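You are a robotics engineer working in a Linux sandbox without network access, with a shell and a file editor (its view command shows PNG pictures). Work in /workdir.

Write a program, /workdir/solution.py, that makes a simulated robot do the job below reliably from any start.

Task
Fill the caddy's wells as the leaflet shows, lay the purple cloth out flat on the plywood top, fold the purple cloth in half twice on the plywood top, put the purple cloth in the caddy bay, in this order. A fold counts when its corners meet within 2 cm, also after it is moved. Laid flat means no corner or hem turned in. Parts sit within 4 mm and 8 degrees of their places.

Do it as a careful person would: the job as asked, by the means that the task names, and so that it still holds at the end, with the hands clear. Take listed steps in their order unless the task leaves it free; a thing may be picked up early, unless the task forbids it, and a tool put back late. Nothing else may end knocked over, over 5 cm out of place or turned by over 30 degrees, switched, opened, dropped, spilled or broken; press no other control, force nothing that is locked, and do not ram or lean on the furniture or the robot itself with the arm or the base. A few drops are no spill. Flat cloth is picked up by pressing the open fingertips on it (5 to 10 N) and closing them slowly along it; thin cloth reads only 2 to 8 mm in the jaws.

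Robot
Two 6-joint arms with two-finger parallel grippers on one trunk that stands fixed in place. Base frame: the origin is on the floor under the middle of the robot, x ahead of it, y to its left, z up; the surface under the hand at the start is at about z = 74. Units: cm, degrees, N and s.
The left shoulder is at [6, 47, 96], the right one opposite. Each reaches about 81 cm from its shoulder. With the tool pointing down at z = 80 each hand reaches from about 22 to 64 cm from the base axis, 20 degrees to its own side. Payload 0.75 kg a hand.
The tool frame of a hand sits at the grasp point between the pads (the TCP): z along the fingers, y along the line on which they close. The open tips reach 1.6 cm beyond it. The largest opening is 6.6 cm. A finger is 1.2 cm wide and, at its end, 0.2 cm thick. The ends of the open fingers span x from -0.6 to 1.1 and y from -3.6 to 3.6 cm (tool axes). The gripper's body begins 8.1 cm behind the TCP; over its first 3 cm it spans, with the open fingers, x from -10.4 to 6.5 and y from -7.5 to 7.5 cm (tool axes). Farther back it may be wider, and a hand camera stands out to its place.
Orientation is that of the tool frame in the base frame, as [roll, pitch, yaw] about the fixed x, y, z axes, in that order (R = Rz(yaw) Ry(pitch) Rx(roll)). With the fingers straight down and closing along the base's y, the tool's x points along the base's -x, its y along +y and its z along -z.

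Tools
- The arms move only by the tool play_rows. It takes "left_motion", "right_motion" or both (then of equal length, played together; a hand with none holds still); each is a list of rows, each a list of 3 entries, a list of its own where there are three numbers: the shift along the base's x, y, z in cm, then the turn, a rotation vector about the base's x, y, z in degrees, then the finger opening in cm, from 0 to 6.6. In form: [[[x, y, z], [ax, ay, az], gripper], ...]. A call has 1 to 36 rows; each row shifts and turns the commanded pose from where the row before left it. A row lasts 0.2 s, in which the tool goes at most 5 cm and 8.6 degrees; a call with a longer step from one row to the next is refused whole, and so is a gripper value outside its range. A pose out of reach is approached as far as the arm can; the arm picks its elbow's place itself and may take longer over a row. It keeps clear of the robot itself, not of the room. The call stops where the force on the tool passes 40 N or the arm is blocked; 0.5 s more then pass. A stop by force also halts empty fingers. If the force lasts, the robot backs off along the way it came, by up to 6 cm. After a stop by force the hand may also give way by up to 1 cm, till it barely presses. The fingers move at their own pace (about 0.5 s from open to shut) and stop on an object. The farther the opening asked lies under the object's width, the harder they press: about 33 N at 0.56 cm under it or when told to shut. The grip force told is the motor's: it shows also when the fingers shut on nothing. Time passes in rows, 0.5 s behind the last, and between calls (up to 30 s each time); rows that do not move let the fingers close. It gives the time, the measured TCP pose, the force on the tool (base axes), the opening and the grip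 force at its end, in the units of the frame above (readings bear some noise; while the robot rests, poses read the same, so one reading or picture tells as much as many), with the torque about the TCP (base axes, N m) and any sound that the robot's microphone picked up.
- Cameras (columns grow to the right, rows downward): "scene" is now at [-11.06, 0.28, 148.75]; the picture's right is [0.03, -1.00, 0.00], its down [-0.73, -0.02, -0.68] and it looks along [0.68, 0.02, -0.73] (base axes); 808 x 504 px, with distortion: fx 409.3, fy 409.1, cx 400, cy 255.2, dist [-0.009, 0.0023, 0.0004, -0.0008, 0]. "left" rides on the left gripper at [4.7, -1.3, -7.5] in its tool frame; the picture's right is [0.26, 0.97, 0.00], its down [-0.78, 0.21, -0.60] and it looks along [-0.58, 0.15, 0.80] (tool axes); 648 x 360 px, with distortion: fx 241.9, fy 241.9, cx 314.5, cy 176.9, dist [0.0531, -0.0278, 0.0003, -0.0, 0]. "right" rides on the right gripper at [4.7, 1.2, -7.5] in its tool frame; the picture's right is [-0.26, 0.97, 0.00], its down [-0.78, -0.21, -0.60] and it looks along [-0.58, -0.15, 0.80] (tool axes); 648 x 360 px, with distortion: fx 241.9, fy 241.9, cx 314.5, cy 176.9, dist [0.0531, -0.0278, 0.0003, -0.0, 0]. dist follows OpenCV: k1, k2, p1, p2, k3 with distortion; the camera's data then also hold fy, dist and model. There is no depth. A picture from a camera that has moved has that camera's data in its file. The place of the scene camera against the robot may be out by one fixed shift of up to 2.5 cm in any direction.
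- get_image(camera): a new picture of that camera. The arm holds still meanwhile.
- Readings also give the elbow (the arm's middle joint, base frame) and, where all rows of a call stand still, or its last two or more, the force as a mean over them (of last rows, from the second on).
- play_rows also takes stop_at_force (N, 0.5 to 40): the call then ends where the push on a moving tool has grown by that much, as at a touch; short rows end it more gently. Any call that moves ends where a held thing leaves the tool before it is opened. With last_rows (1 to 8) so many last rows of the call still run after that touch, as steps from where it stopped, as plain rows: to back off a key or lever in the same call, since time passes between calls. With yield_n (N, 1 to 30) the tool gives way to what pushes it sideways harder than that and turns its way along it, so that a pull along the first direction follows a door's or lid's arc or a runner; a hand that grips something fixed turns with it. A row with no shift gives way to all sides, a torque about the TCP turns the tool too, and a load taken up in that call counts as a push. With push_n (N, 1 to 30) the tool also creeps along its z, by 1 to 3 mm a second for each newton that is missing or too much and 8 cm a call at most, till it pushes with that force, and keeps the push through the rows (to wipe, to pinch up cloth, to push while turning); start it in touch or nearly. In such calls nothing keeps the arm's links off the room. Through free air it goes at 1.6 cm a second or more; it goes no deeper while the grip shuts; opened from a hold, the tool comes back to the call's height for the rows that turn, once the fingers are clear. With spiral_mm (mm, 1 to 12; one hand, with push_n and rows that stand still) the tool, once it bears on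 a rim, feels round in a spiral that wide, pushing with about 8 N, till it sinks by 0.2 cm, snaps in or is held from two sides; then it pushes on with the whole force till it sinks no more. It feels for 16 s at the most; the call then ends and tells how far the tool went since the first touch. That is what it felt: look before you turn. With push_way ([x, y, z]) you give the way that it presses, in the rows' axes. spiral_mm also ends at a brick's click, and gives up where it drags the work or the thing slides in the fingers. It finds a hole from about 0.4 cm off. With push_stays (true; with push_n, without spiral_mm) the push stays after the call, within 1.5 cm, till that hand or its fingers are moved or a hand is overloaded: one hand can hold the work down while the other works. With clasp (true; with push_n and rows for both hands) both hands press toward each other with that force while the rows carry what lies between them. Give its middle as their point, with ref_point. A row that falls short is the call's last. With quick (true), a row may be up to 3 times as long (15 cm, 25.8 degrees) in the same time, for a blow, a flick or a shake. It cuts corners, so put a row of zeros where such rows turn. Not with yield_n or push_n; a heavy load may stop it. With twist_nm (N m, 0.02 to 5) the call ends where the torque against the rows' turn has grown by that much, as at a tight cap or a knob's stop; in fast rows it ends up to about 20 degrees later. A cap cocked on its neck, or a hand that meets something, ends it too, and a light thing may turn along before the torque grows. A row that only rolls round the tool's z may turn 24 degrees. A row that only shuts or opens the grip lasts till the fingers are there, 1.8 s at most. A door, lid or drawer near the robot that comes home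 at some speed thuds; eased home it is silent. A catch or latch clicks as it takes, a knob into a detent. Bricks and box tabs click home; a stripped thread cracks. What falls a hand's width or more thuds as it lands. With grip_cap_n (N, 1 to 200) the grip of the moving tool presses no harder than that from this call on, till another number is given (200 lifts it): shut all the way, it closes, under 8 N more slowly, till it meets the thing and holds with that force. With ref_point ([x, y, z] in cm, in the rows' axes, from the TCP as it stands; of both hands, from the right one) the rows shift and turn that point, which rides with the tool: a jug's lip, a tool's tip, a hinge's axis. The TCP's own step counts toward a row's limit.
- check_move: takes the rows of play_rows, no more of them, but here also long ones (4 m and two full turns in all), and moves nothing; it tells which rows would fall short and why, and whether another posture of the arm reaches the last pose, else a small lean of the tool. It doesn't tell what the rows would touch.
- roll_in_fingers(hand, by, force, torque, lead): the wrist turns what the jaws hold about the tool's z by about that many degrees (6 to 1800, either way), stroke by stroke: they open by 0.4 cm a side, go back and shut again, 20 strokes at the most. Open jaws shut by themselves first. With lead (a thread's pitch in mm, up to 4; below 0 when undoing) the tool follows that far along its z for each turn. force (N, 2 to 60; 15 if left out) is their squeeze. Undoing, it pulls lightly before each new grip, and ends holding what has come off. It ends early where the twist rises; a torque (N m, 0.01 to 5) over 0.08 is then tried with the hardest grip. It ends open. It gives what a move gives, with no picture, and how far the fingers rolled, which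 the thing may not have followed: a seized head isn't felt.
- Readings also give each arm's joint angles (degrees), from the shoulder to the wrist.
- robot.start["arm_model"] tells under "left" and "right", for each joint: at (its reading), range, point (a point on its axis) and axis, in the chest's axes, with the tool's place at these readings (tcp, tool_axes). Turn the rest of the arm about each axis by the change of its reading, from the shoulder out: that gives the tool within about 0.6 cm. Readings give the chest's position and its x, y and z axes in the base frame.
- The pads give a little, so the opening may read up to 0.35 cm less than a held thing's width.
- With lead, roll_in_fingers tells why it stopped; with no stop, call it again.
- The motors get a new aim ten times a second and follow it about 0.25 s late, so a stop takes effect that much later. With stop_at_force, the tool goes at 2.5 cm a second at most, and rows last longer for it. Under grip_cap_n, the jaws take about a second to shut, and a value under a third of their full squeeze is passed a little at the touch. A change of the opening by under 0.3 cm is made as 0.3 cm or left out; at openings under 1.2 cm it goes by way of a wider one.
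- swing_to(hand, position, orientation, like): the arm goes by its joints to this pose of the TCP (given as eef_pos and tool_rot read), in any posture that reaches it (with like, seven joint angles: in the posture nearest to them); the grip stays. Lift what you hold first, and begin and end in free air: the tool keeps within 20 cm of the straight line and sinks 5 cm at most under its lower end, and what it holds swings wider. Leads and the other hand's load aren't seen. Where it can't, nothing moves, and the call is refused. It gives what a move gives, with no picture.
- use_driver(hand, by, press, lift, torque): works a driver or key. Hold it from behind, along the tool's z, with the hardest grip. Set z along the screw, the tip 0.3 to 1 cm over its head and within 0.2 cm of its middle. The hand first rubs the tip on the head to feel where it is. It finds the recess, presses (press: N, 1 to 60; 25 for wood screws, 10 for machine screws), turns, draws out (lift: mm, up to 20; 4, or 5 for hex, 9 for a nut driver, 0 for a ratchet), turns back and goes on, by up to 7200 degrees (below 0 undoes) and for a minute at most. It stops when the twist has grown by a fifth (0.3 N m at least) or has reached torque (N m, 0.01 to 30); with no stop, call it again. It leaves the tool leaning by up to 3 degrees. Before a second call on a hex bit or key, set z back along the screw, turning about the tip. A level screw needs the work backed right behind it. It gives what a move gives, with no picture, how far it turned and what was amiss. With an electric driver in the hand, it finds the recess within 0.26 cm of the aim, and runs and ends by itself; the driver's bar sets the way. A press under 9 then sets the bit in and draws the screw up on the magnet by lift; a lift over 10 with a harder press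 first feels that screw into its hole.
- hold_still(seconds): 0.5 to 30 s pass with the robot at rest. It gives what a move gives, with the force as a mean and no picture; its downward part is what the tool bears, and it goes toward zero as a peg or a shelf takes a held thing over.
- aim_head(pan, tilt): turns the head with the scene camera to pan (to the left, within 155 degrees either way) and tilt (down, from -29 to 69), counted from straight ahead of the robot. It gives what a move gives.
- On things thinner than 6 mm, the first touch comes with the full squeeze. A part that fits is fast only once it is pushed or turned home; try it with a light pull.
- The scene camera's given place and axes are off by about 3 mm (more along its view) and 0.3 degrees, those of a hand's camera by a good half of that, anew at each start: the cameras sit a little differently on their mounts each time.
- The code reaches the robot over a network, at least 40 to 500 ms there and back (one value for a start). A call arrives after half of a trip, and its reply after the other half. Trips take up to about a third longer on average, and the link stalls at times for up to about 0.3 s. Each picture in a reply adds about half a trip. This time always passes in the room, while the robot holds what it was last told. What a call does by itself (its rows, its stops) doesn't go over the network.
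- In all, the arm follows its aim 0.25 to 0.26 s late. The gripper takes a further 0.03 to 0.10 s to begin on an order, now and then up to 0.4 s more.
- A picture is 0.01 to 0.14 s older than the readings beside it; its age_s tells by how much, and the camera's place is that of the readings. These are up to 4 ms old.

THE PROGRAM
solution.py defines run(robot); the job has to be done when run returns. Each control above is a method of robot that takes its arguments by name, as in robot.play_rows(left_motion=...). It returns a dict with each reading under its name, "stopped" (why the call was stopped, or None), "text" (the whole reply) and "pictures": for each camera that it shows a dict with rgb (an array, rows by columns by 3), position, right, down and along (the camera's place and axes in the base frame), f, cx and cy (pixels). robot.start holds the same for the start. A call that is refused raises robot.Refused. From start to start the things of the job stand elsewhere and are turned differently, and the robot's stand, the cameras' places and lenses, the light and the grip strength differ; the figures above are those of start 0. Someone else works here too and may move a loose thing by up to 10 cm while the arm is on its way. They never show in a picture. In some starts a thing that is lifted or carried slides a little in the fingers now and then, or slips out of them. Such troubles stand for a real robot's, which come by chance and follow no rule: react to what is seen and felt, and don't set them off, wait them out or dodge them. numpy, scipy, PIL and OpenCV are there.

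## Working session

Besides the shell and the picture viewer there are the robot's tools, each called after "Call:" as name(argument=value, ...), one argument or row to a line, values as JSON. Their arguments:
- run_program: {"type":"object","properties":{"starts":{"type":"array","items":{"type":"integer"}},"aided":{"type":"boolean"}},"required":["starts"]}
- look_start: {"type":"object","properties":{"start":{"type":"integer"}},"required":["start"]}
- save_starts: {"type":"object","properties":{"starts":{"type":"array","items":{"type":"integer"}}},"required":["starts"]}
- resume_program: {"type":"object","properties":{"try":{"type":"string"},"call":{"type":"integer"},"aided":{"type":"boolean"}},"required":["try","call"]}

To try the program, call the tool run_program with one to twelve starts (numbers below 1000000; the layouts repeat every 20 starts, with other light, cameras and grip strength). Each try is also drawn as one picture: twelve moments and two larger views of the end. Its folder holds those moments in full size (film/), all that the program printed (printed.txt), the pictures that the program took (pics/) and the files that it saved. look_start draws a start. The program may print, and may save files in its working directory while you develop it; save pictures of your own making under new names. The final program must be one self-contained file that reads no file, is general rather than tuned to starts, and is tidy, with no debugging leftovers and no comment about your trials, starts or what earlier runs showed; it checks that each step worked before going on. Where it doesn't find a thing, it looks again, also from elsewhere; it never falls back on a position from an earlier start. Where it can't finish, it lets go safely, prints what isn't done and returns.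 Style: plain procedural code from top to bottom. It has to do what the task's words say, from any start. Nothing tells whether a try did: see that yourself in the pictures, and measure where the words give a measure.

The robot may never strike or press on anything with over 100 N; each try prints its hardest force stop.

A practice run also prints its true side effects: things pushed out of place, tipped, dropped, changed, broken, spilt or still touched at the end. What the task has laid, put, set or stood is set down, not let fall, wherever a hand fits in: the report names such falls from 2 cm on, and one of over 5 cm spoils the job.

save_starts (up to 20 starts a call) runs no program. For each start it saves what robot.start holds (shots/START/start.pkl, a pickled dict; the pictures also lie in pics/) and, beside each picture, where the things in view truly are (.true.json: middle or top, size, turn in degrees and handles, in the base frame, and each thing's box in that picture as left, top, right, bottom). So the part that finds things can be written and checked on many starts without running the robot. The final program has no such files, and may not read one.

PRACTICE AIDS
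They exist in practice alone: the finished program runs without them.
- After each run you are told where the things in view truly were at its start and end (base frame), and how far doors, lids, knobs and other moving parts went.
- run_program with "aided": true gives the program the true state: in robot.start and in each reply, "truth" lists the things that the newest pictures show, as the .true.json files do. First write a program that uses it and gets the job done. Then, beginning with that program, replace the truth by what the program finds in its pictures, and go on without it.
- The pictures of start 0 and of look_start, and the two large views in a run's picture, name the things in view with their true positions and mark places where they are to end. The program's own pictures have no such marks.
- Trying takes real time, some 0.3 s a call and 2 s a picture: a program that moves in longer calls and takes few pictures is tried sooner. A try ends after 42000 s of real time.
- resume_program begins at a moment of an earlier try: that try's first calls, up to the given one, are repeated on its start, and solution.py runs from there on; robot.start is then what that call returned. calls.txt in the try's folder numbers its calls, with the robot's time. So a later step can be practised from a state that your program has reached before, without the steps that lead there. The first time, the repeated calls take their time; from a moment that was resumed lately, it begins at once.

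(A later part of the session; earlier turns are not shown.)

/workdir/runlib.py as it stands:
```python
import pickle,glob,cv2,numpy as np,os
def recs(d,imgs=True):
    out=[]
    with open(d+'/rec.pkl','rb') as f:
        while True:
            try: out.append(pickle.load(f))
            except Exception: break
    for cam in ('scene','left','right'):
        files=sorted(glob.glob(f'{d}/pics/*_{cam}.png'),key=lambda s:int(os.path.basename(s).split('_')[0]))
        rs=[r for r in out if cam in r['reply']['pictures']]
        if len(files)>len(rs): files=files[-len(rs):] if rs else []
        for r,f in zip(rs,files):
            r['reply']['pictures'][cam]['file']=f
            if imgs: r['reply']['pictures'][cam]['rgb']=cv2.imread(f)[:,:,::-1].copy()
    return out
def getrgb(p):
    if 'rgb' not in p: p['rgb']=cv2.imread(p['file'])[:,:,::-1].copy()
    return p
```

```bash
cd /workdir; ls runs | grep 025; for s in 1 4 6 16; do echo == $s; grep -E "LAYOUT|GAPS|SPOT|gathered|carried|hem |strip|square|FLAT|FOLD|BAY|PEEK" runs/025_start$s/log.txt | awk '/FLAT/{f=1} f||/LAYOUT/' | cut -c1-260; done
```

```text
025_start0
025_start1
025_start10
025_start12
025_start15
025_start16
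025_start17
025_start2
025_start3
025_start4
025_start6
025_start8
== 1
[0 0 0] LAYOUT 1 {'force1': 12, 'inset2': 4.5, 'open2': 6.0, 'force2': 12, 'inset3': 2.0, 'open3': 4.0, 'force3': 10, 'high3': 9}
[105 237 1131] FLAT (array([46.10133405, 19.71289818]), np.float64(1.0))
[105 237 1131] GAPS flat [29.4, 29.1, 28.2, 29.7, 41.8, 40.5] [[61.3, 5.2, 74.1], [31.9, 4.6, 74.1], [31.3, 34.3, 74.1], [60.4, 33.4, 75.3]] top 75.3
[107 243 1143] hem right -14.88 15.13 -14.69 width 30.01
[109 248 1154] hem left -15.1 14.88 14.89 width 29.97
[109 248 1154] SPOT right [46.45, 6.83] to corners [14.93, 14.73, 31.38, 30.02]
[109 248 1154] SPOT left [45.75, 33.5] to corners [32.27, 32.04, 14.48, 14.64]
[113 268 1298] gathered [([46.13, 33.26, 74.12], 0.24, [-4.9, 1.3, 15.9]), ([46.98, 8.02, 74.79], 0.88, [-0.7, -1.5, 14.9])]
[114 268 1301] GAPS gathered [24.1, 24.5, 28.8, 29.9, 38.8, 37.4] [[58.8, 5.0, 74.1], [34.7, 5.4, 74.1], [34.6, 35.3, 74.1], [59.0, 33.8, 75.3]] top 76.6
[114 268 1301] PEEK gathered [('left', [46.1, 33.3, 74.1], 0.24), ('right', [47.0, 8.0, 74.8], 0.88)]
[115 270 1318] carried [([45.6, 33.8, 78.7], 0.24), ([46.3, 6.0, 77.0], 0.28)]
[118 270 1324] GAPS tent [22.9, 22.7, 28.5, 29.6, 37.4, 36.4] [[56.8, 4.4, 74.1], [33.9, 4.6, 74.1], [34.2, 34.2, 74.1], [56.8, 32.9, 75.3]] top 79.8
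[118 270 1324] PEEK tent [('left', [45.7, 33.9, 78.7], 0.24), ('right', [46.4, 5.8, 76.9], 0.28)]
[119 273 1340] carried [([52.6, 34.8, 85.3], 0.24), ([52.4, 7.2, 83.4], 0.28)]
[120 277 1363] carried [([31.1, 34.9, 74.4], 0.24), ([32.9, 7.6, 74.9], 0.28)]
[125 289 1397] FOLD1 True (array([37.42787289, 20.28187083]), -1.1557235717773438, array([14.85376318, 30.06480886]))
[125 289 1397] GAPS fold1 [0.4, 2.0, 28.7, 29.8, 30.2, 28.3] [[42.5, 4.7, 74.1], [42.7, 5.1, 74.1], [44.7, 34.8, 74.2], [44.5, 33.3, 75.5]] top 76.7
[127 293 1405] strip -15.33 14.9 7.11
[127 293 1405] SPOT left [40.03, 20.01] to corners [15.49, 15.13, 15.52, 14.03]
[130 300 1443] gathered [([40.81, 19.88, 74.2], 0.88, [-6.7, 5.9, 14.2])]
[131 300 1446] GAPS gathered 2 [0.3, 2.9, 23.0, 25.3, 25.6, 22.7] [[44.1, 6.8, 74.1], [44.2, 7.1, 74.1], [46.0, 32.3, 74.2], [46.0, 29.7, 75.4]] top 76.5
[131 300 1446] PEEK gathered 2 [('left', [40.8, 19.9, 74.2], 0.88), ('right', [27.5, -62.2, 101.8], 1.96)]
[132 304 1475] carried [([43.5, 27.8, 85.0], 0.88)]
[133 304 1477] GAPS hang 2 [25.5, 1.3, 1.9, 25.4, 2.3, 25.2] [[48.1, 33.0, 74.1], [43.7, 7.9, 75.1], [45.8, 33.2, 74.3], [46.6, 32.9, 75.3]] top 86.6
[133 304 1477] PEEK hang 2 [('left', [43.5, 27.8, 85.0], 0.88), ('right', [27.4, -62.2, 101.7], 1.96)]
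[134 308 1532] carried [([43.3, 4.3, 74.4], 0.88)]
[135 308 1537] GAPS laid 2 [15.2, 16.7, 2.9, 25.5, 14.2, 13.4] [[49.4, 16.1, 74.7], [41.0, 3.5, 74.1], [43.2, 28.9, 74.6], [49.6, 13.6, 76.2]] top 79.0
[135 308 1537] PEEK laid 2 [('left', [43.3, 4.3, 74.4], 0.88), ('right', [27.4, -62.2, 101.8], 1.96)]
[139 313 1596] GAPS fold2 [16.1, 16.5, 2.6, 25.9, 14.3, 14.5] [[49.8, 16.4, 74.4], [40.6, 3.2, 74.2], [43.1, 29.0, 74.4], [50.0, 14.1, 75.5]] top 79.2
[141 317 1609] FOLD2 True (array([43.46258515, 15.17976631]), -15.576118469238281, array([14.28553312, 23.57766598]))
[141 317 1609] GAPS fold2 [16.1, 16.5, 2.6, 25.9, 14.3, 14.5] [[49.8, 16.4, 74.4], [40.6, 3.2, 74.2], [43.1, 29.0, 74.4], [50.0, 14.1, 75.5]] top 79.2
[143 324 1627] square nan 6.8 -7.29
[145 328 1636] GAPS bay [16.1, 16.5, 2.6, 25.9, 14.3, 14.5] [[49.8, 16.4, 74.4], [40.6, 3.2, 74.2], [43.1, 29.0, 74.4], [50.0, 14.1, 75.5]] top 79.2
[148 334 1656] BAY False (array([43.43982652, 15.18568993]), -15.570304870605469, array([14.33875341, 23.5790729 ])) [44.39, -9.41]
[148 334 1656] GAPS bay [16.1, 16.5, 2.6, 25.9, 14.3, 14.5] [[49.8, 16.4, 74.4], [40.6, 3.2, 74.2], [43.1, 29.0, 74.4], [50.0, 14.1, 75.5]] top 79.2
== 4
[0 0 0] LAYOUT 4 {'force1': 12, 'inset2': 7.2, 'open2': 6.0, 'force2': 12, 'inset3': 2.0, 'open3': 6.0, 'force3': 10, 'high3': 9}
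[123 293 1371] FLAT (array([41.56268328, 23.57701834]), np.float64(0.0))
[123 293 1371] GAPS flat [29.4, 29.4, 29.4, 29.6, 41.8, 41.5] [[56.0, 38.3, 74.1], [26.6, 38.2, 74.3], [26.6, 8.6, 74.1], [56.0, 8.9, 74.4]] top 74.9
[125 300 1384] hem right -14.99 14.56 -15.01 width 29.54
[127 305 1393] hem left -15.43 14.55 15.02 width 29.98
[127 305 1393] SPOT right [41.35, 10.3] to corners [31.64, 31.56, 14.8, 14.76]
[127 305 1393] SPOT left [41.13, 37.49] to corners [14.94, 14.5, 32.3, 32.23]
[132 322 1479] gathered [([41.46, 37.24, 74.46], 0.93, [-6.7, 1.0, 15.8]), ([41.62, 11.43, 74.62], 0.93, [-8.9, -12.6, 14.4])]
[133 322 1483] GAPS gathered [24.5, 24.1, 29.6, 29.5, 38.7, 37.8] [[54.1, 39.0, 74.1], [29.6, 38.4, 74.2], [29.7, 8.9, 74.1], [53.8, 9.4, 74.3]] top 76.3
[133 322 1483] PEEK gathered [('left', [41.5, 37.2, 74.5], 0.93), ('right', [41.6, 11.4, 74.6], 0.93)]
[134 325 1502] carried [([41.0, 37.5, 79.0], 0.88), ([41.1, 10.0, 77.2], 0.26)]
[137 325 1517] GAPS tent [22.5, 23.7, 29.5, 29.4, 37.8, 37.1] [[53.1, 38.7, 74.1], [30.6, 38.2, 74.2], [30.0, 8.8, 74.1], [53.7, 9.2, 74.2]] top 80.0
[137 325 1517] PEEK tent [('left', [41.0, 37.4, 79.0], 0.88), ('right', [41.1, 10.1, 77.2], 0.26)]
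[138 330 1571] carried [([51.3, 38.4, 85.0], 0.88), ([51.3, 11.1, 83.5], 0.26)]
[139 334 1658] carried [([30.2, 38.8, 74.6], 0.89), ([31.6, 11.4, 74.7], 0.26)]
[144 348 1759] FOLD1 True (array([36.48318969, 24.88008565]), -1.3326416015625, array([15.93516206, 29.98521747]))
[144 348 1759] GAPS fold1 [2.3, 2.5, 29.7, 29.8, 30.0, 29.7] [[43.9, 39.6, 74.1], [41.6, 39.5, 74.1], [41.2, 9.7, 74.3], [43.7, 9.9, 74.3]] top 75.4
[146 352 1771] strip -14.99 15.2 7.82
[146 352 1771] SPOT left [37.1, 24.97] to corners [16.17, 15.24, 15.8, 16.45]
[150 362 1881] gathered [([37.52, 24.85, 74.54], 0.45, [-3.1, 3.2, 16.8])]
[151 362 1888] GAPS gathered 2 [2.1, 3.1, 23.8, 25.4, 25.6, 23.8] [[44.5, 36.6, 74.1], [42.4, 36.5, 74.1], [41.9, 11.1, 74.3], [44.5, 12.8, 74.3]] top 76.5
[151 362 1888] PEEK gathered 2 [('left', [37.5, 24.9, 74.5], 0.45), ('right', [26.0, -62.5, 102.5], 1.96)]
[152 366 1950] carried [([38.2, 31.8, 84.8], 0.43)]
[153 366 1957] GAPS hang 2 [3.0, 2.2, 2.8, 3.0, 3.0, 4.6] [[44.8, 35.0, 74.1], [42.2, 36.5, 74.2], [42.2, 33.5, 74.1], [44.1, 32.3, 74.1]] top 86.2
[153 366 1957] PEEK hang 2 [('left', [38.2, 31.8, 84.8], 0.43), ('right', [25.9, -62.5, 102.5], 1.96)]
[154 370 2021] carried [([38.2, 8.2, 74.7], 0.44)]
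[155 370 2027] GAPS laid 2 [3.0, 3.3, 1.0, 2.9, 4.0, 3.0] [[45.7, 19.8, 74.1], [42.8, 20.1, 74.6], [42.6, 17.3, 74.1], [45.5, 18.8, 74.2]] top 77.2
[155 370 2027] PEEK laid 2 [('left', [38.2, 8.2, 74.7], 0.44), ('right', [25.9, -62.5, 102.5], 1.96)]
[159 382 2122] GAPS fold2 [3.0, 3.4, 1.2, 3.0, 4.4, 3.0] [[45.9, 20.2, 74.1], [42.9, 20.3, 74.3], [42.6, 17.3, 74.1], [45.6, 19.0, 74.2]] top 77.0
[161 386 2132] FOLD2 True (array([38.48893508, 13.76750751]), -1.6259307861328125, array([15.8524126 , 15.64980815]))
[161 386 2132] GAPS fold2 [3.0, 3.4, 1.2, 3.0, 4.4, 3.0] [[45.9, 20.2, 74.1], [42.9, 20.3, 74.3], [42.6, 17.3, 74.1], [45.6, 19.0, 74.2]] top 77.0
[163 391 2144] square -9.0 7.35 -7.87
[166 399 2195] gathered [([37.29, 7.5, 74.73], 0.78, [-0.7, -0.2, 13.5])]
[167 399 2199] GAPS gathered 3 [3.4, 3.4, 0.2, 2.6, 3.5, 3.2] [[45.9, 17.2, 74.2], [43.1, 19.1, 74.6], [42.5, 16.6, 74.1], [45.8, 17.4, 74.1]] top 78.8
[167 399 2199] PEEK gathered 3 [('left', [37.3, 7.5, 74.7], 0.78), ('right', [25.9, -62.5, 102.5], 1.96)]
[168 404 2251] carried [([39.6, -12.1, 75.7], 0.34)]
[169 404 2257] GAPS laid 3 [3.6, 4.2, 2.6, 3.1, 5.9, 1.2] [[47.3, -2.2, 74.5], [44.3, -0.2, 74.9], [44.3, 2.9, 74.5], [44.9, -1.2, 74.8]] top 77.8
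[169 404 2257] PEEK laid 3 [('left', [39.6, -12.1, 75.7], 0.34), ('right', [25.9, -62.5, 102.5], 1.96)]
[173 418 2334] GAPS bay [3.1, 4.4, 2.4, 2.9, 4.7, 1.7] [[47.2, -0.4, 74.5], [44.2, 0.4, 74.9], [44.3, 3.3, 74.5], [44.9, -1.1, 74.6]] top 78.7
[177 427 2356] BAY True (array([40.0608386 , -5.97206635]), -0.12206268310546875, array([16.18944504, 19.23344842])) [39.54, -5.54]
[177 427 2356] GAPS bay [3.1, 4.4, 2.4, 2.9, 4.7, 1.7] [[47.2, -0.4, 74.5], [44.2, 0.4, 74.9], [44.3, 3.3, 74.5], [44.9, -1.1, 74.6]] top 78.7
== 6
[0 0 0] LAYOUT 6 {'force1': 12, 'inset2': 4.5, 'open2': 6.0, 'force2': 12, 'inset3': 2.0, 'open3': 4.0, 'force3': 10, 'high3': 9}
[96 225 1068] FLAT (array([41.4453015 , 11.39484761]), np.float64(3.0))
[96 225 1068] GAPS flat [29.5, 29.1, 29.1, 29.7, 42.1, 40.9] [[55.1, 26.9, 74.1], [56.6, -2.6, 74.1], [27.0, -4.4, 74.1], [26.1, 24.7, 74.7]] top 74.8
[98 231 1085] hem right -15.05 14.53 -14.79 width 29.58
[100 236 1101] hem left -14.86 14.98 14.83 width 29.84
[100 236 1101] SPOT right [41.91, -2.29] to corners [32.03, 14.65, 15.09, 31.31]
[100 236 1101] SPOT left [40.79, 25.11] to corners [14.38, 31.87, 32.58, 14.74]
[104 250 1211] gathered [([40.73, 24.54, 74.23], 0.33, [-5.9, 3.7, 15.6]), ([41.99, -1.72, 74.54], 0.27, [-1.5, 0.7, 14.8])]
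[105 250 1213] GAPS gathered [29.8, 29.4, 23.1, 24.4, 38.4, 37.4] [[51.8, 27.8, 74.1], [55.2, -1.8, 74.1], [31.0, -4.5, 74.1], [28.9, 24.8, 74.7]] top 76.5
[105 250 1213] PEEK gathered [('left', [40.7, 24.5, 74.2], 0.33), ('right', [42.0, -1.7, 74.5], 0.27)]
[106 252 1230] carried [([40.5, 25.1, 78.9], 0.33), ([41.9, -2.2, 78.5], 0.27)]
[109 252 1235] GAPS tent [29.5, 29.3, 19.8, 23.1, 37.0, 35.8] [[50.3, 27.8, 74.1], [54.1, -1.5, 74.1], [31.1, -3.8, 74.1], [30.6, 25.5, 74.7]] top 80.3
[109 252 1235] PEEK tent [('left', [40.5, 25.1, 78.9], 0.33), ('right', [42.1, -2.2, 78.5], 0.27)]
[110 256 1262] carried [([50.7, 25.9, 85.4], 0.33), ([50.6, -1.3, 84.4], 0.27)]
[111 259 1294] carried [([29.2, 26.2, 74.7], 0.33), ([30.1, -1.1, 74.8], 0.26)]
[116 276 1378] FOLD1 True (array([35.45928484, 12.69130394]), 6.068944454193115, array([15.0028474 , 30.77610214]))
[116 276 1378] GAPS fold1 [29.7, 29.5, 1.7, 4.1, 31.2, 28.1] [[40.3, 28.4, 74.1], [43.9, -1.1, 74.1], [40.2, -2.8, 74.1], [39.9, 26.7, 74.1]] top 75.8
[118 281 1387] strip -15.74 15.33 7.33
[118 281 1387] SPOT left [38.3, 12.79] to corners [15.74, 14.95, 15.69, 14.01]
[122 290 1427] gathered [([38.41, 12.32, 74.3], 0.85, [-2.8, 2.9, 14.6])]
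[123 290 1429] GAPS gathered 2 [23.8, 24.9, 1.4, 3.8, 25.9, 22.9] [[42.6, 25.1, 74.1], [44.6, 1.4, 74.1], [41.5, -0.8, 74.2], [41.6, 24.1, 74.1]] top 76.2
[123 290 1429] PEEK gathered 2 [('left', [38.4, 12.3, 74.3], 0.85), ('right', [27.2, -61.9, 103.2], 1.96)]
[124 293 1455] carried [([37.4, 18.0, 84.6], 0.76)]
[125 293 1457] GAPS hang 2 [6.7, 2.6, 3.1, 2.7, 4.5, 5.3] [[43.9, 23.1, 74.1], [41.2, 17.0, 74.1], [40.9, 19.7, 74.1], [40.9, 22.3, 74.1]] top 85.9
[125 293 1457] PEEK hang 2 [('left', [37.4, 18.0, 84.6], 0.76), ('right', [27.2, -61.9, 103.2], 1.96)]
[126 297 1488] carried [([38.1, -5.4, 74.8], 0.76)]
[127 297 1491] GAPS laid 2 [2.1, 0.4, 2.2, 2.9, 2.6, 2.6] [[45.1, 6.9, 74.1], [44.2, 5.0, 74.2], [42.5, 7.4, 74.1], [42.9, 7.2, 74.1]] top 76.7
[127 297 1491] PEEK laid 2 [('left', [38.1, -5.4, 74.8], 0.76), ('right', [27.2, -61.9, 103.2], 1.96)]
[131 303 1539] GAPS fold2 [2.2, 0.5, 2.3, 3.0, 2.7, 2.6] [[45.2, 7.0, 74.1], [44.3, 5.0, 74.2], [42.5, 7.4, 74.1], [42.9, 7.2, 74.2]] top 76.5
[133 308 1554] FOLD2 True (array([36.72996368,  1.0644699 ]), -13.13812255859375, array([16.34202341, 16.11128025]))
[133 308 1554] GAPS fold2 [2.2, 0.5, 2.3, 3.0, 2.7, 2.6] [[45.2, 7.0, 74.1], [44.3, 5.0, 74.2], [42.5, 7.4, 74.1], [42.9, 7.2, 74.2]] top 76.5
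[135 313 1569] square -8.36 7.77 -7.63
[138 325 1755] gathered [([35.64, -3.79, 74.76], 0.65, [2.8, 5.1, 12.7])]
[139 325 1759] GAPS gathered 3 [1.6, 0.5, 2.7, 3.1, 3.2, 2.7] [[45.4, 6.3, 74.1], [44.3, 5.1, 74.3], [42.5, 7.6, 74.1], [42.9, 7.4, 74.2]] top 77.4
[139 325 1759] PEEK gathered 3 [('left', [31.1, 58.2, 102.6], 6.55), ('right', [35.6, -3.8, 74.8], 0.65)]
[140 329 1836] carried [([39.2, -25.4, 75.3], 0.18)]
[141 329 1839] GAPS laid 3 [2.5, 0.5, 6.1, 4.1, 6.5, 3.7] [[48.7, -15.4, 74.5], [46.7, -14.0, 75.0], [43.6, -11.3, 74.5], [44.1, -11.4, 74.5]] top 76.5
[141 329 1839] PEEK laid 3 [('left', [31.1, 58.2, 102.6], 6.55), ('right', [39.2, -25.4, 75.3], 0.18)]
[145 336 1893] GAPS bay [2.3, 0.5, 6.0, 4.3, 6.5, 3.8] [[48.7, -15.5, 74.5], [46.7, -14.4, 74.8], [43.6, -11.5, 74.5], [44.1, -11.7, 74.6]] top 76.6
[148 342 1907] BAY True (array([ 40.03707535, -19.92618445]), 2.1275124549865723, array([18.65146968, 17.49425312])) [39.06, -19.21]
[148 342 1907] GAPS bay [2.3, 0.5, 6.0, 4.3, 6.5, 3.8] [[48.7, -15.5, 74.5], [46.7, -14.4, 74.8], [43.6, -11.5, 74.5], [44.1, -11.7, 74.6]] top 76.6
== 16
[0 0 0] LAYOUT 16 {'force1': 16, 'inset2': 7.2, 'open2': 6.0, 'force2': 20, 'inset3': 2.0, 'open3': 4.0, 'force3': 16, 'high3': 9}
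[87 222 1108] FLAT (array([37.2471968 , 24.88240363]), np.float64(2.0))
[87 222 1108] GAPS flat [29.4, 29.6, 29.6, 29.3, 41.9, 41.5] [[23.0, 9.5, 74.1], [22.5, 38.9, 74.1], [51.8, 40.0, 74.1], [52.6, 10.4, 74.1]] top 74.6
[89 229 1127] hem right -14.75 14.99 -14.91 width 29.75
[91 234 1138] hem left -14.48 15.14 15.08 width 29.61
[91 234 1138] SPOT right [37.83, 11.64] to corners [14.96, 31.22, 31.59, 14.86]
[91 234 1138] SPOT left [37.09, 38.86] to corners [32.59, 14.56, 14.78, 32.46]
[97 254 1250] gathered [([37.59, 38.79, 74.3], 0.28, [-6.3, 0.7, 20.2]), ([37.99, 13.41, 74.42], 0.3, [-4.0, -4.9, 18.2])]
[98 254 1256] GAPS gathered [29.7, 29.8, 23.1, 23.6, 38.4, 37.2] [[26.1, 10.0, 74.1], [25.6, 39.7, 74.1], [49.2, 40.7, 74.1], [49.2, 10.9, 74.1]] top 76.9
[98 254 1256] PEEK gathered [('left', [37.6, 38.8, 74.3], 0.28), ('right', [38.0, 13.4, 74.4], 0.3)]
[99 256 1277] carried [([36.9, 39.0, 78.8], 0.28), ([37.6, 11.4, 77.0], 0.28)]
[102 256 1289] GAPS tent [29.3, 29.8, 22.2, 19.8, 36.6, 35.9] [[26.4, 10.1, 74.1], [26.8, 39.4, 74.1], [46.6, 40.6, 74.1], [48.6, 10.9, 74.1]] top 80.7
[102 256 1289] PEEK tent [('left', [36.8, 39.0, 78.8], 0.28), ('right', [37.7, 11.5, 77.0], 0.28)]
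[103 262 1320] carried [([51.2, 39.9, 84.8], 0.28), ([51.1, 12.4, 82.9], 0.28)]
[104 265 1349] carried [([30.1, 40.2, 74.4], 0.28), ([31.7, 12.7, 74.5], 0.28)]
[109 279 1396] FOLD1 True (array([35.67195084, 25.37157897]), -0.00334930419921875, array([15.35208613, 30.41105464]))
[109 279 1396] GAPS fold1 [29.5, 29.7, 0.5, 0.6, 29.9, 29.3] [[42.8, 10.6, 74.1], [41.9, 40.1, 74.1], [42.3, 40.5, 74.2], [43.2, 10.8, 74.2]] top 75.6
[111 283 1404] strip -15.03 15.38 7.57
[111 283 1404] SPOT left [36.05, 25.54] to corners [16.45, 15.66, 16.18, 16.44]
[114 293 1456] gathered [([36.44, 25.84, 74.35], 0.88, [-7.7, 7.8, 25.1])]
[115 293 1462] GAPS gathered 2 [25.9, 25.6, 0.8, 0.6, 26.3, 25.2] [[43.1, 12.1, 74.1], [42.0, 38.0, 74.1], [42.4, 38.4, 74.2], [43.3, 12.8, 74.3]] top 78.0
[115 293 1462] PEEK gathered 2 [('left', [36.4, 25.8, 74.4], 0.88), ('right', [27.8, -62.2, 101.3], 1.98)]
[116 297 1520] carried [([34.0, 32.6, 84.6], 0.38)]
[117 297 1527] GAPS hang 2 [4.8, 5.7, 0.7, 0.8, 5.1, 5.4] [[39.8, 32.0, 74.1], [40.1, 36.8, 74.2], [40.9, 37.0, 74.1], [40.1, 31.4, 74.1]] top 85.9
[117 297 1527] PEEK hang 2 [('left', [34.0, 32.6, 84.6], 0.38), ('right', [27.7, -62.2, 101.3], 1.98)]
[118 301 1628] carried [([34.3, 8.7, 74.5], 0.38)]
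[119 301 1637] GAPS laid 2 [2.9, 1.0, 2.9, 0.5, 2.7, 1.4] [[40.1, 23.7, 74.1], [40.0, 20.8, 74.5], [40.4, 21.1, 74.6], [41.3, 21.1, 74.1]] top 76.5
[119 301 1637] PEEK laid 2 [('left', [34.3, 8.7, 74.5], 0.38), ('right', [27.7, -62.2, 101.3], 1.98)]
[123 308 1721] GAPS fold2 [2.8, 1.1, 2.9, 0.5, 2.7, 1.5] [[40.1, 24.5, 74.1], [40.0, 21.7, 74.5], [40.4, 21.9, 74.6], [41.4, 21.9, 74.1]] top 76.2
[125 313 1736] FOLD2 True (array([34.17053704, 15.50733444]), 4.981444835662842, array([15.42039571, 17.01506548]))
[125 313 1736] GAPS fold2 [2.8, 1.1, 2.9, 0.5, 2.7, 1.5] [[40.1, 24.5, 74.1], [40.0, 21.7, 74.5], [40.4, 21.9, 74.6], [41.4, 21.9, 74.1]] top 76.2
[127 318 1750] square -8.38 7.26 -8.25
[131 327 1848] gathered [([34.56, 9.01, 74.52], 0.2, [5.2, -7.5, 0.8])]
[132 327 1858] GAPS gathered 3 [2.9, 1.3, 3.0, 1.1, 3.7, 1.5] [[40.0, 24.5, 74.1], [40.0, 21.6, 74.6], [40.8, 20.9, 74.6], [41.4, 21.9, 74.1]] top 77.6
[132 327 1858] PEEK gathered 3 [('left', [34.6, 9.0, 74.5], 0.2), ('right', [27.7, -62.2, 101.3], 1.98)]
[133 332 1930] carried [([34.6, -11.6, 76.8], 0.2)]
[134 332 1935] GAPS laid 3 [2.8, 2.5, 3.7, 1.7, 4.3, 1.7] [[39.7, 4.0, 74.5], [39.9, 1.3, 75.0], [39.3, -0.3, 75.0], [41.5, 0.8, 74.5]] top 78.1
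[134 332 1935] PEEK laid 3 [('left', [34.6, -11.6, 76.8], 0.2), ('right', [27.7, -62.2, 101.3], 1.98)]
[138 340 1977] GAPS bay [2.8, 2.6, 3.6, 1.7, 4.3, 1.7] [[39.6, 4.0, 74.5], [39.9, 1.3, 75.0], [39.3, -0.3, 75.0], [41.5, 0.9, 74.5]] top 77.9
[141 349 1998] BAY True (array([34.90977436, -6.03779838]), 7.039980888366699, array([16.0679829 , 19.02875934])) [34.23, -4.93]
[141 349 1998] GAPS bay [2.8, 2.6, 3.6, 1.7, 4.3, 1.7] [[39.6, 4.0, 74.5], [39.9, 1.3, 75.0], [39.3, -0.3, 75.0], [41.5, 0.9, 74.5]] top 77.9
```

```bash
cd /workdir; cat rv.py kv.py; ls runs/025_start6 runs/025_start6/film; ls runs/025_start6/pics | tail -30
```

```text
# rv.py cols scale RUNDIR:rec[@x0,y0,x1,y1] ... : raw pictures of given records
from dev0 import *
cols,sc=int(sys.argv[1]),float(sys.argv[2]);out=[];C={}
for a in sys.argv[3:]:
    a,*crop=a.split('@');d,ii=a.split(':')
    R=C.setdefault(d,None) or recs('runs/'+d,False);C[d]=R
    for i in ii.split(','):
        for c,p in R[int(i)]['reply']['pictures'].items():
            im=getrgb(p)['rgb']
            if crop: x0,y0,x1,y1=map(int,crop[0].split(','));im=im[y0:y1,x0:x1]
            im=cv2.resize(im,None,fx=sc,fy=sc,interpolation=cv2.INTER_CUBIC);im=np.clip(im*(170/max(np.percentile(im.mean(2),90),1)),0,255).astype(np.uint8)
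            cv2.putText(im,'%s/%s %s'%(d[9:],i,c),(3,12),0,.45,(255,255,0),1);out.append(im)
grid(out,cols)
# kv.py cols size RUNDIR[:a-b]... : every look of lay_flat with the move that followed and true corners
from t36 import *
import re,ast
def looks(d):
    job,R=mkjob2(d);L=open('runs/'+d+'/log.txt').read().split('\n');out=[]
    sh=None
    for k,l in enumerate(L):
        m=re.match(r'\[(\d+) (\d+) \d+\] (SEE|FOLD1|FOLD2|BAY)',l)
        if not m: continue
        i=int(m[1]);r=R[i];plan=None;tip=None
        for l2 in L[k+1:]:
            if ' SEE ' in l2: break
            if ' plan ' in l2: plan=eval(l2[l2.index('[['):])
            if ' gathered ' in l2 and tip is None: tip=eval(l2[l2.index('[('):])[0][0]
        out.append((i,r,plan,tip))
    return job,R,out
def mkjob2(d):
    R=recs('runs/'+d,False)
    r=[r for r in R if r['name']=='get_image' and 'scene' in r['reply']['pictures']][0]
    for p in R[0]['reply']['pictures'].values(): getrgb(p)
    rob=types.SimpleNamespace(start=R[0]['reply'],aim_head=lambda **k:R[0]['reply'],get_image=lambda camera:(getrgb(r['reply']['pictures']['scene']),r['reply'])[1])
    job=new_job(rob);assert find_caddy(job);job['seated']=set(PARTS)
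    T={t['name']:t for x in R[:6] for t in x['reply'].get('truth',[])}
    job['shift']=job['caddy']['pos']-at_height(T['care kit caddy']['centre'],74) if 'care kit caddy' in T else job['caddy']['pos']-at_height(np.add(T['caddy bay']['top'][:2],[6.4,0]),74) if 'caddy bay' in T else np.zeros(3)
    return job,R
def ktile(job,r,plan,tip,label,size,half=23):
    cam=moved(camera_of(getrgb(r['reply']['pictures']['scene'])),job['scene_error']);o=outline_of(cam,74.2)
    c=(o.max(0)+o.min(0))/2;cell=2*half/size
    im=top_view(cam,cam['rgb'],(c[0]-half,c[0]+half-cell/2),(c[1]-half,c[1]+half-cell/2),74.3,cell)[0][::-1,::-1].copy()
    m=purple_mask(cam)>0;g=np.percentile(cam['rgb'][m].mean(1),90)
    im=np.clip(im*(150/g),0,255).astype(np.uint8)
    px=lambda p:(int(round(size-1-(p[1]-c[1]+half)/cell)),int(round(size-1-(p[0]-c[0]+half)/cell)));pc=lambda z:px((z.real,z.imag))
    t=cloth_of(r)
    if t:
        for j,p in enumerate(np.array(t['own_corners'])+job['shift']): cv2.putText(im,'ABCD'[j],tuple(np.add(px(p),(-3,4)).tolist()),0,.35,(0,200,0) if p[2]<74.35 else (255,0,0),1)
    if plan:
        cl=cloth_model(job,o,False);cv2.polylines(im,[np.array([px(p) for p in box_corners(*cl['square'],(30,30))])],True,(0,160,160),1)
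        e=plan[0];cv2.circle(im,pc(e[0]),3,(255,0,0),1);cv2.line(im,pc(e[0]),pc(e[1]),(255,0,0),1)
    if tip: cv2.circle(im,px(tip),4,(255,255,0),1)
    cv2.putText(im,'%s %.2f'%(label,t['lies_open'] if t else 0),(3,12),0,.42,(0,0,0),1)
    return im
if __name__=='__main__':
    cols,size=int(sys.argv[1]),int(sys.argv[2]);out=[]
    for a in sys.argv[3:]:
        d,*s=a.split(':');job,R,L=looks(d)
        if s: x,y=s[0].split('-');L=L[int(x):int(y)]
        out+=[ktile(job,r,p,t,'%s/%d'%(d.split('start')[1],i),size) for i,r,p,t in L]
    grid(out,cols)
runs/025_start6:
calls.txt
film
film.png
log.txt
pics
printed.txt
rec.pkl
solution.py

runs/025_start6/film:
00_0s.png
01_23s.png
02_52s.png
03_88s.png
04_116s.png
05_139s.png
06_169s.png
07_194s.png
08_225s.png
09_290s.png
10_325s.png
11_342s.png
130_left.json
130_left.png
131_right.json
131_right.png
132_scene.json
132_scene.png
140_scene.json
140_scene.png
142_left.json
142_left.png
147_scene.json
147_scene.png
149_scene.json
149_scene.png
151_scene.json
151_scene.png
155_left.json
155_left.png
157_scene.json
157_scene.png
159_right.json
159_right.png
164_scene.json
164_scene.png
166_scene.json
166_scene.png
170_right.json
170_right.png
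173_scene.json
173_scene.png
```

```bash
cd /workdir; python3 rv.py 3 2.2 025_start16:97,101,107,114,116,118,121,123,131,133,137,139@230,200,480,400 ; python3 - <<'E'
from runlib import *
R=recs('runs/025_start16',False)
print([(i,list(r['reply']['pictures'])) for i,r in enumerate(R) if r['name']=='get_image' and i>85])
t=[t for t in R[-1]['reply']['truth']]
for x in t: print(x)
E
```

```text
[(87, ['scene']), (89, ['right']), (91, ['left']), (98, ['scene']), (100, ['left']), (101, ['right']), (102, ['scene']), (109, ['scene']), (111, ['left']), (115, ['scene']), (117, ['scene']), (119, ['scene']), (123, ['left']), (125, ['scene']), (127, ['left']), (132, ['scene']), (134, ['scene']), (138, ['left']), (141, ['scene'])]
{'name': 'wax tin', 'centre': [28.7, -21.1, 76.4], 'size': [5.7, 5.7, 4.8], 'yaw': 107.0, 'tilt': 0, 'foot_top_z': [74.0, 78.8]}
{'name': 'pocket lube can', 'centre': [51.3, -24.0, 79.6], 'size': [4.5, 4.5, 11.2], 'yaw': -177.0, 'tilt': 0, 'foot_top_z': [74.0, 85.2]}
{'name': 'tyre sealant bottle', 'centre': [51.9, -35.5, 78.6], 'size': [3.8, 3.8, 9.2], 'yaw': -85.0, 'tilt': 0, 'foot_top_z': [74.0, 83.2]}
{'name': 'chrome polish bottle', 'centre': [66.4, -29.6, 78.9], 'size': [5.0, 2.6, 9.8], 'yaw': 19.0, 'tilt': 0, 'foot_top_z': [74.0, 83.8]}
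{'name': 'visor spray bottle', 'centre': [39.4, -26.8, 79.0], 'size': [3.4, 3.4, 10.0], 'yaw': 172.0, 'tilt': 0, 'foot_top_z': [74.0, 84.0]}
{'name': 'touch-up paint bottle', 'centre': [61.7, -23.7, 77.4], 'size': [2.5, 2.5, 6.8], 'yaw': -70.0, 'tilt': 0, 'foot_top_z': [74.0, 80.8]}
{'name': 'spare bulb case', 'centre': [39.8, -35.7, 76.9], 'size': [2.2, 4.2, 5.8], 'yaw': 91.0, 'tilt': 0, 'foot_top_z': [74.0, 79.8]}
{'name': 'purple cloth', 'centre': [34.9, -6.2, 75.0], 'corners': [[42.4, -11.7, 75.9], [40.1, 3.9, 74.5], [27.1, 0.5, 74.5], [28.7, -13.2, 75.9]], 'top_z': 77.9, 'own_corners': [[40.1, 3.9, 74.5], [40.4, 1.2, 75.0], [39.8, -0.4, 75.0], [42.0, 0.8, 74.5]], 'lies_open': 0.28}
{'name': 'plywood top', 'top': [56.0, 5.0, 74.0], 'size': [128.0, 70.0], 'yaw': -90.0}
{'name': 'caddy bay', 'top': [34.6, -5.0, 74.4], 'size': [19.6, 19.2], 'yaw': -90.0}
```

```bash
cd /workdir; python3 rv.py 2 1.1 025_start16:89,100,101,111,123,127,138,109; 
```

```text
(no output)
```

View /workdir/tmp/a.png

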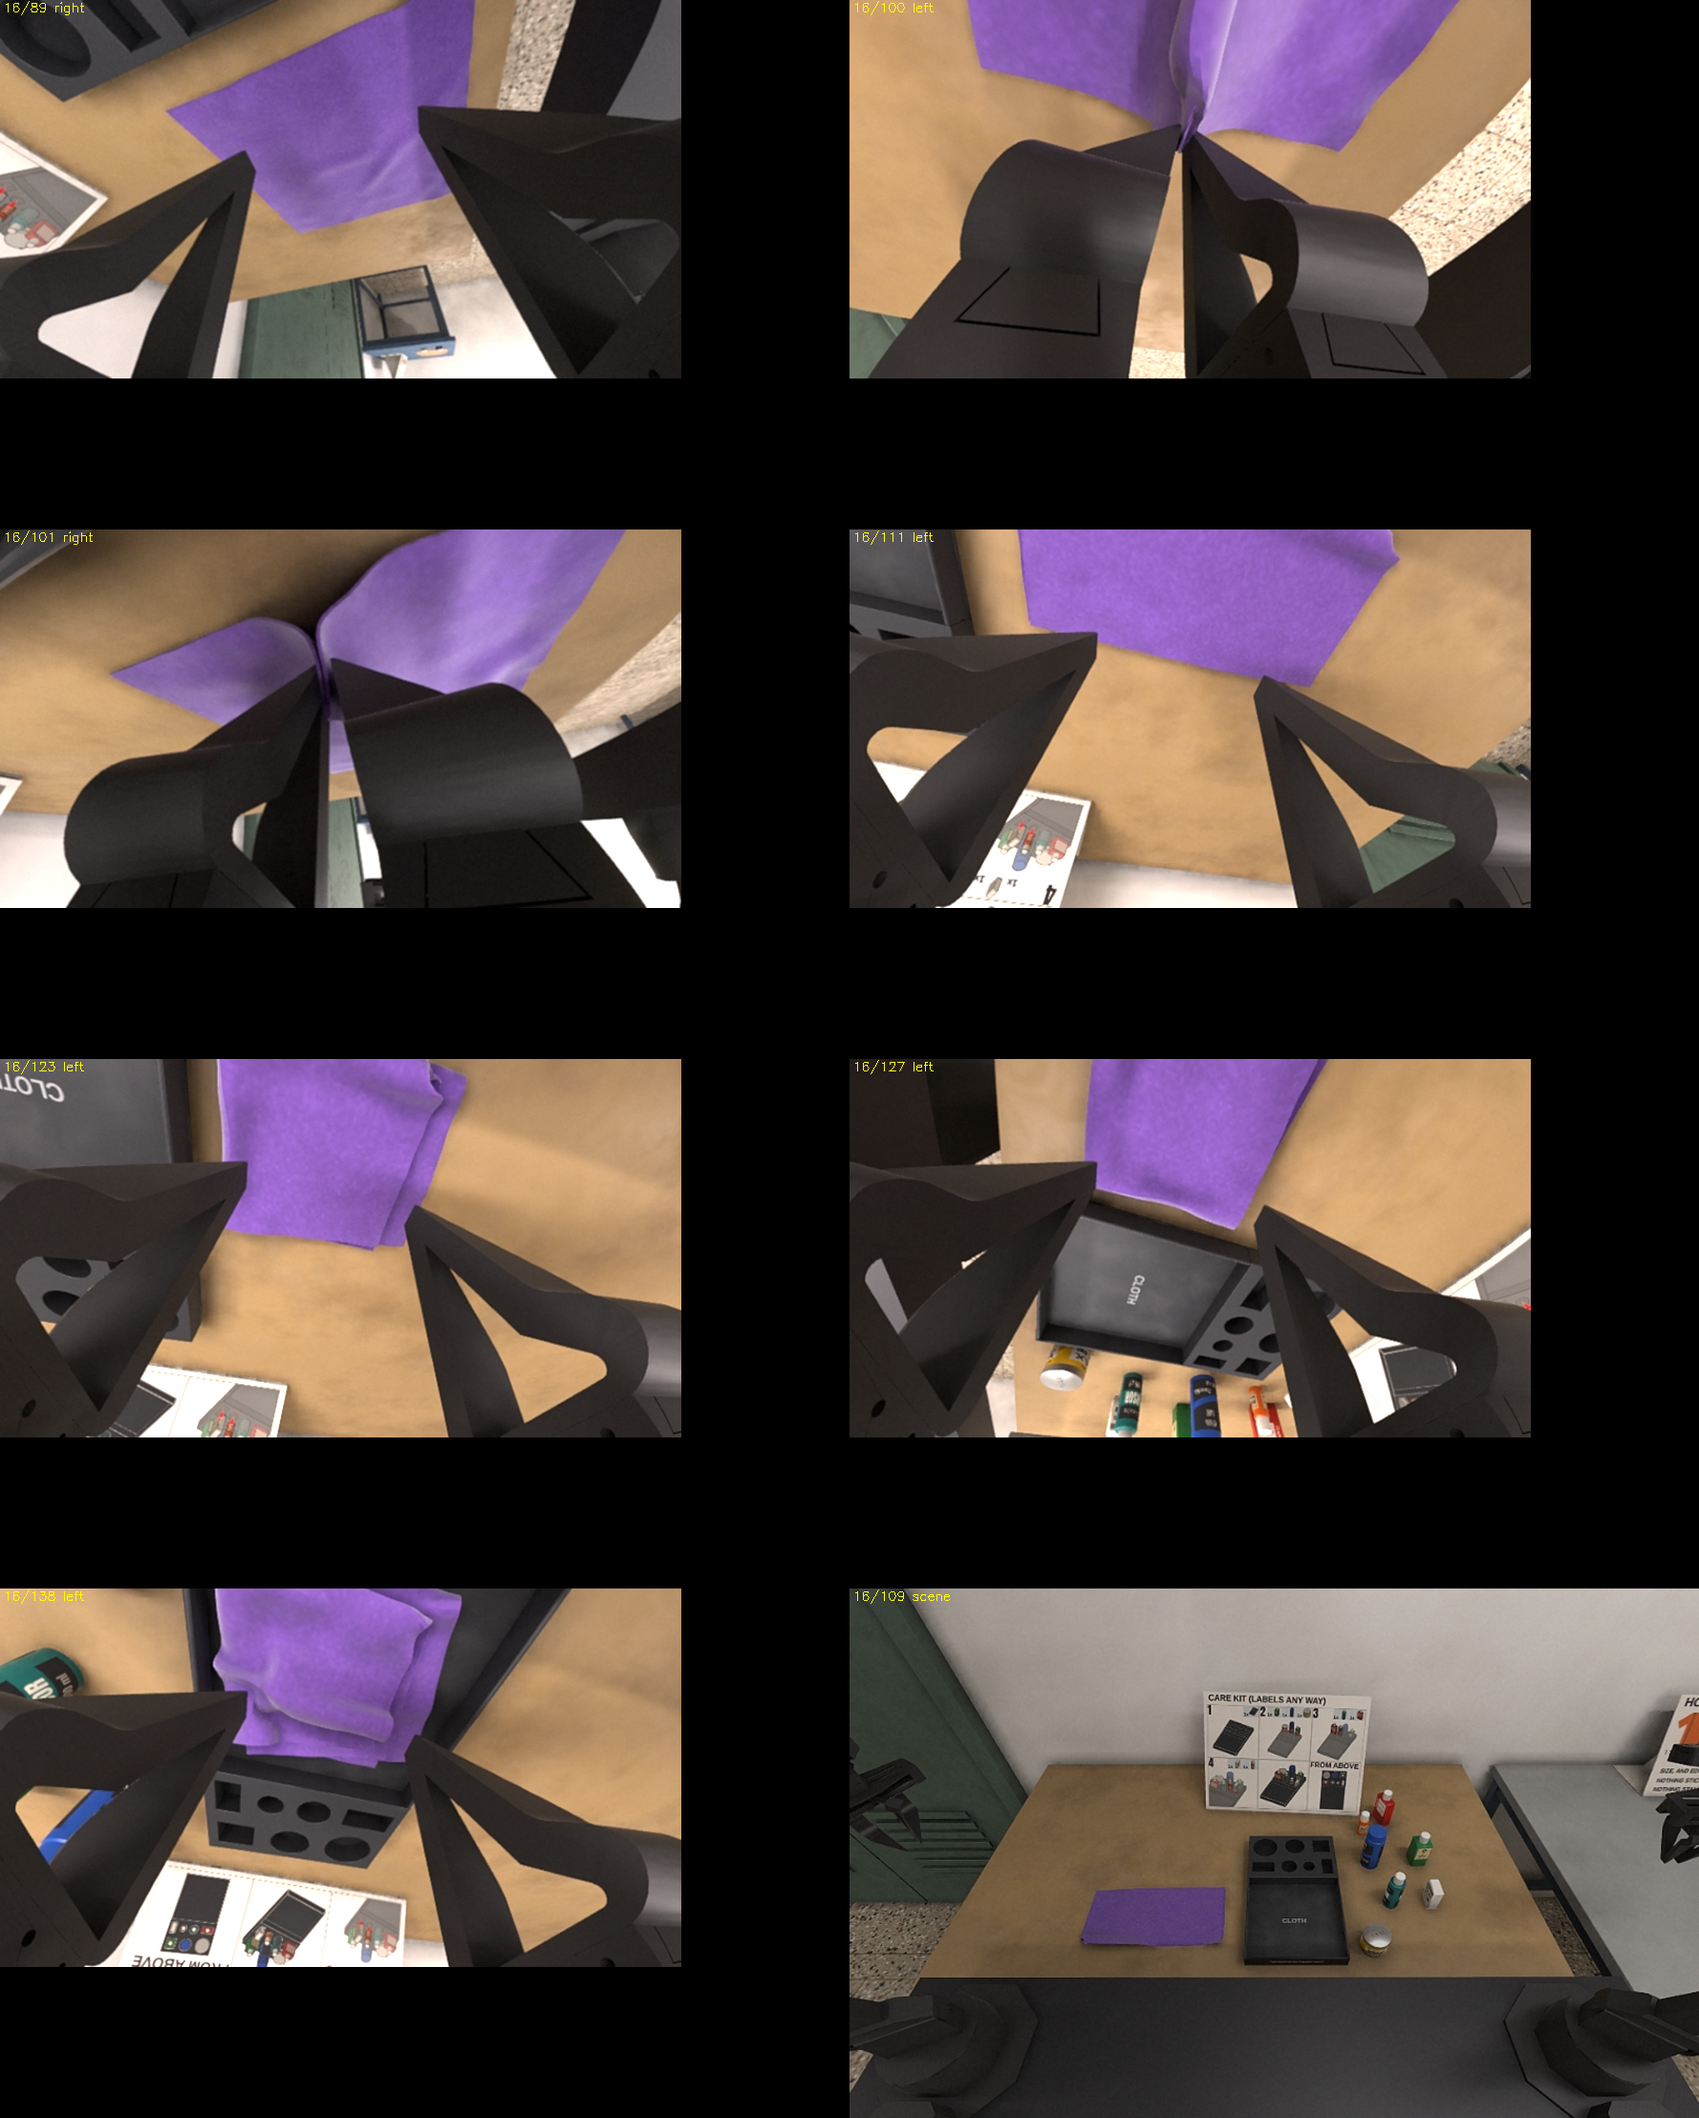

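```bash
cd /workdir; python3 kv.py 7 250 025_start0:0-14 025_start8:0-14 025_start12:0-14 025_start3:0-7 025_start15:0-7
```

```text
(no output)
```

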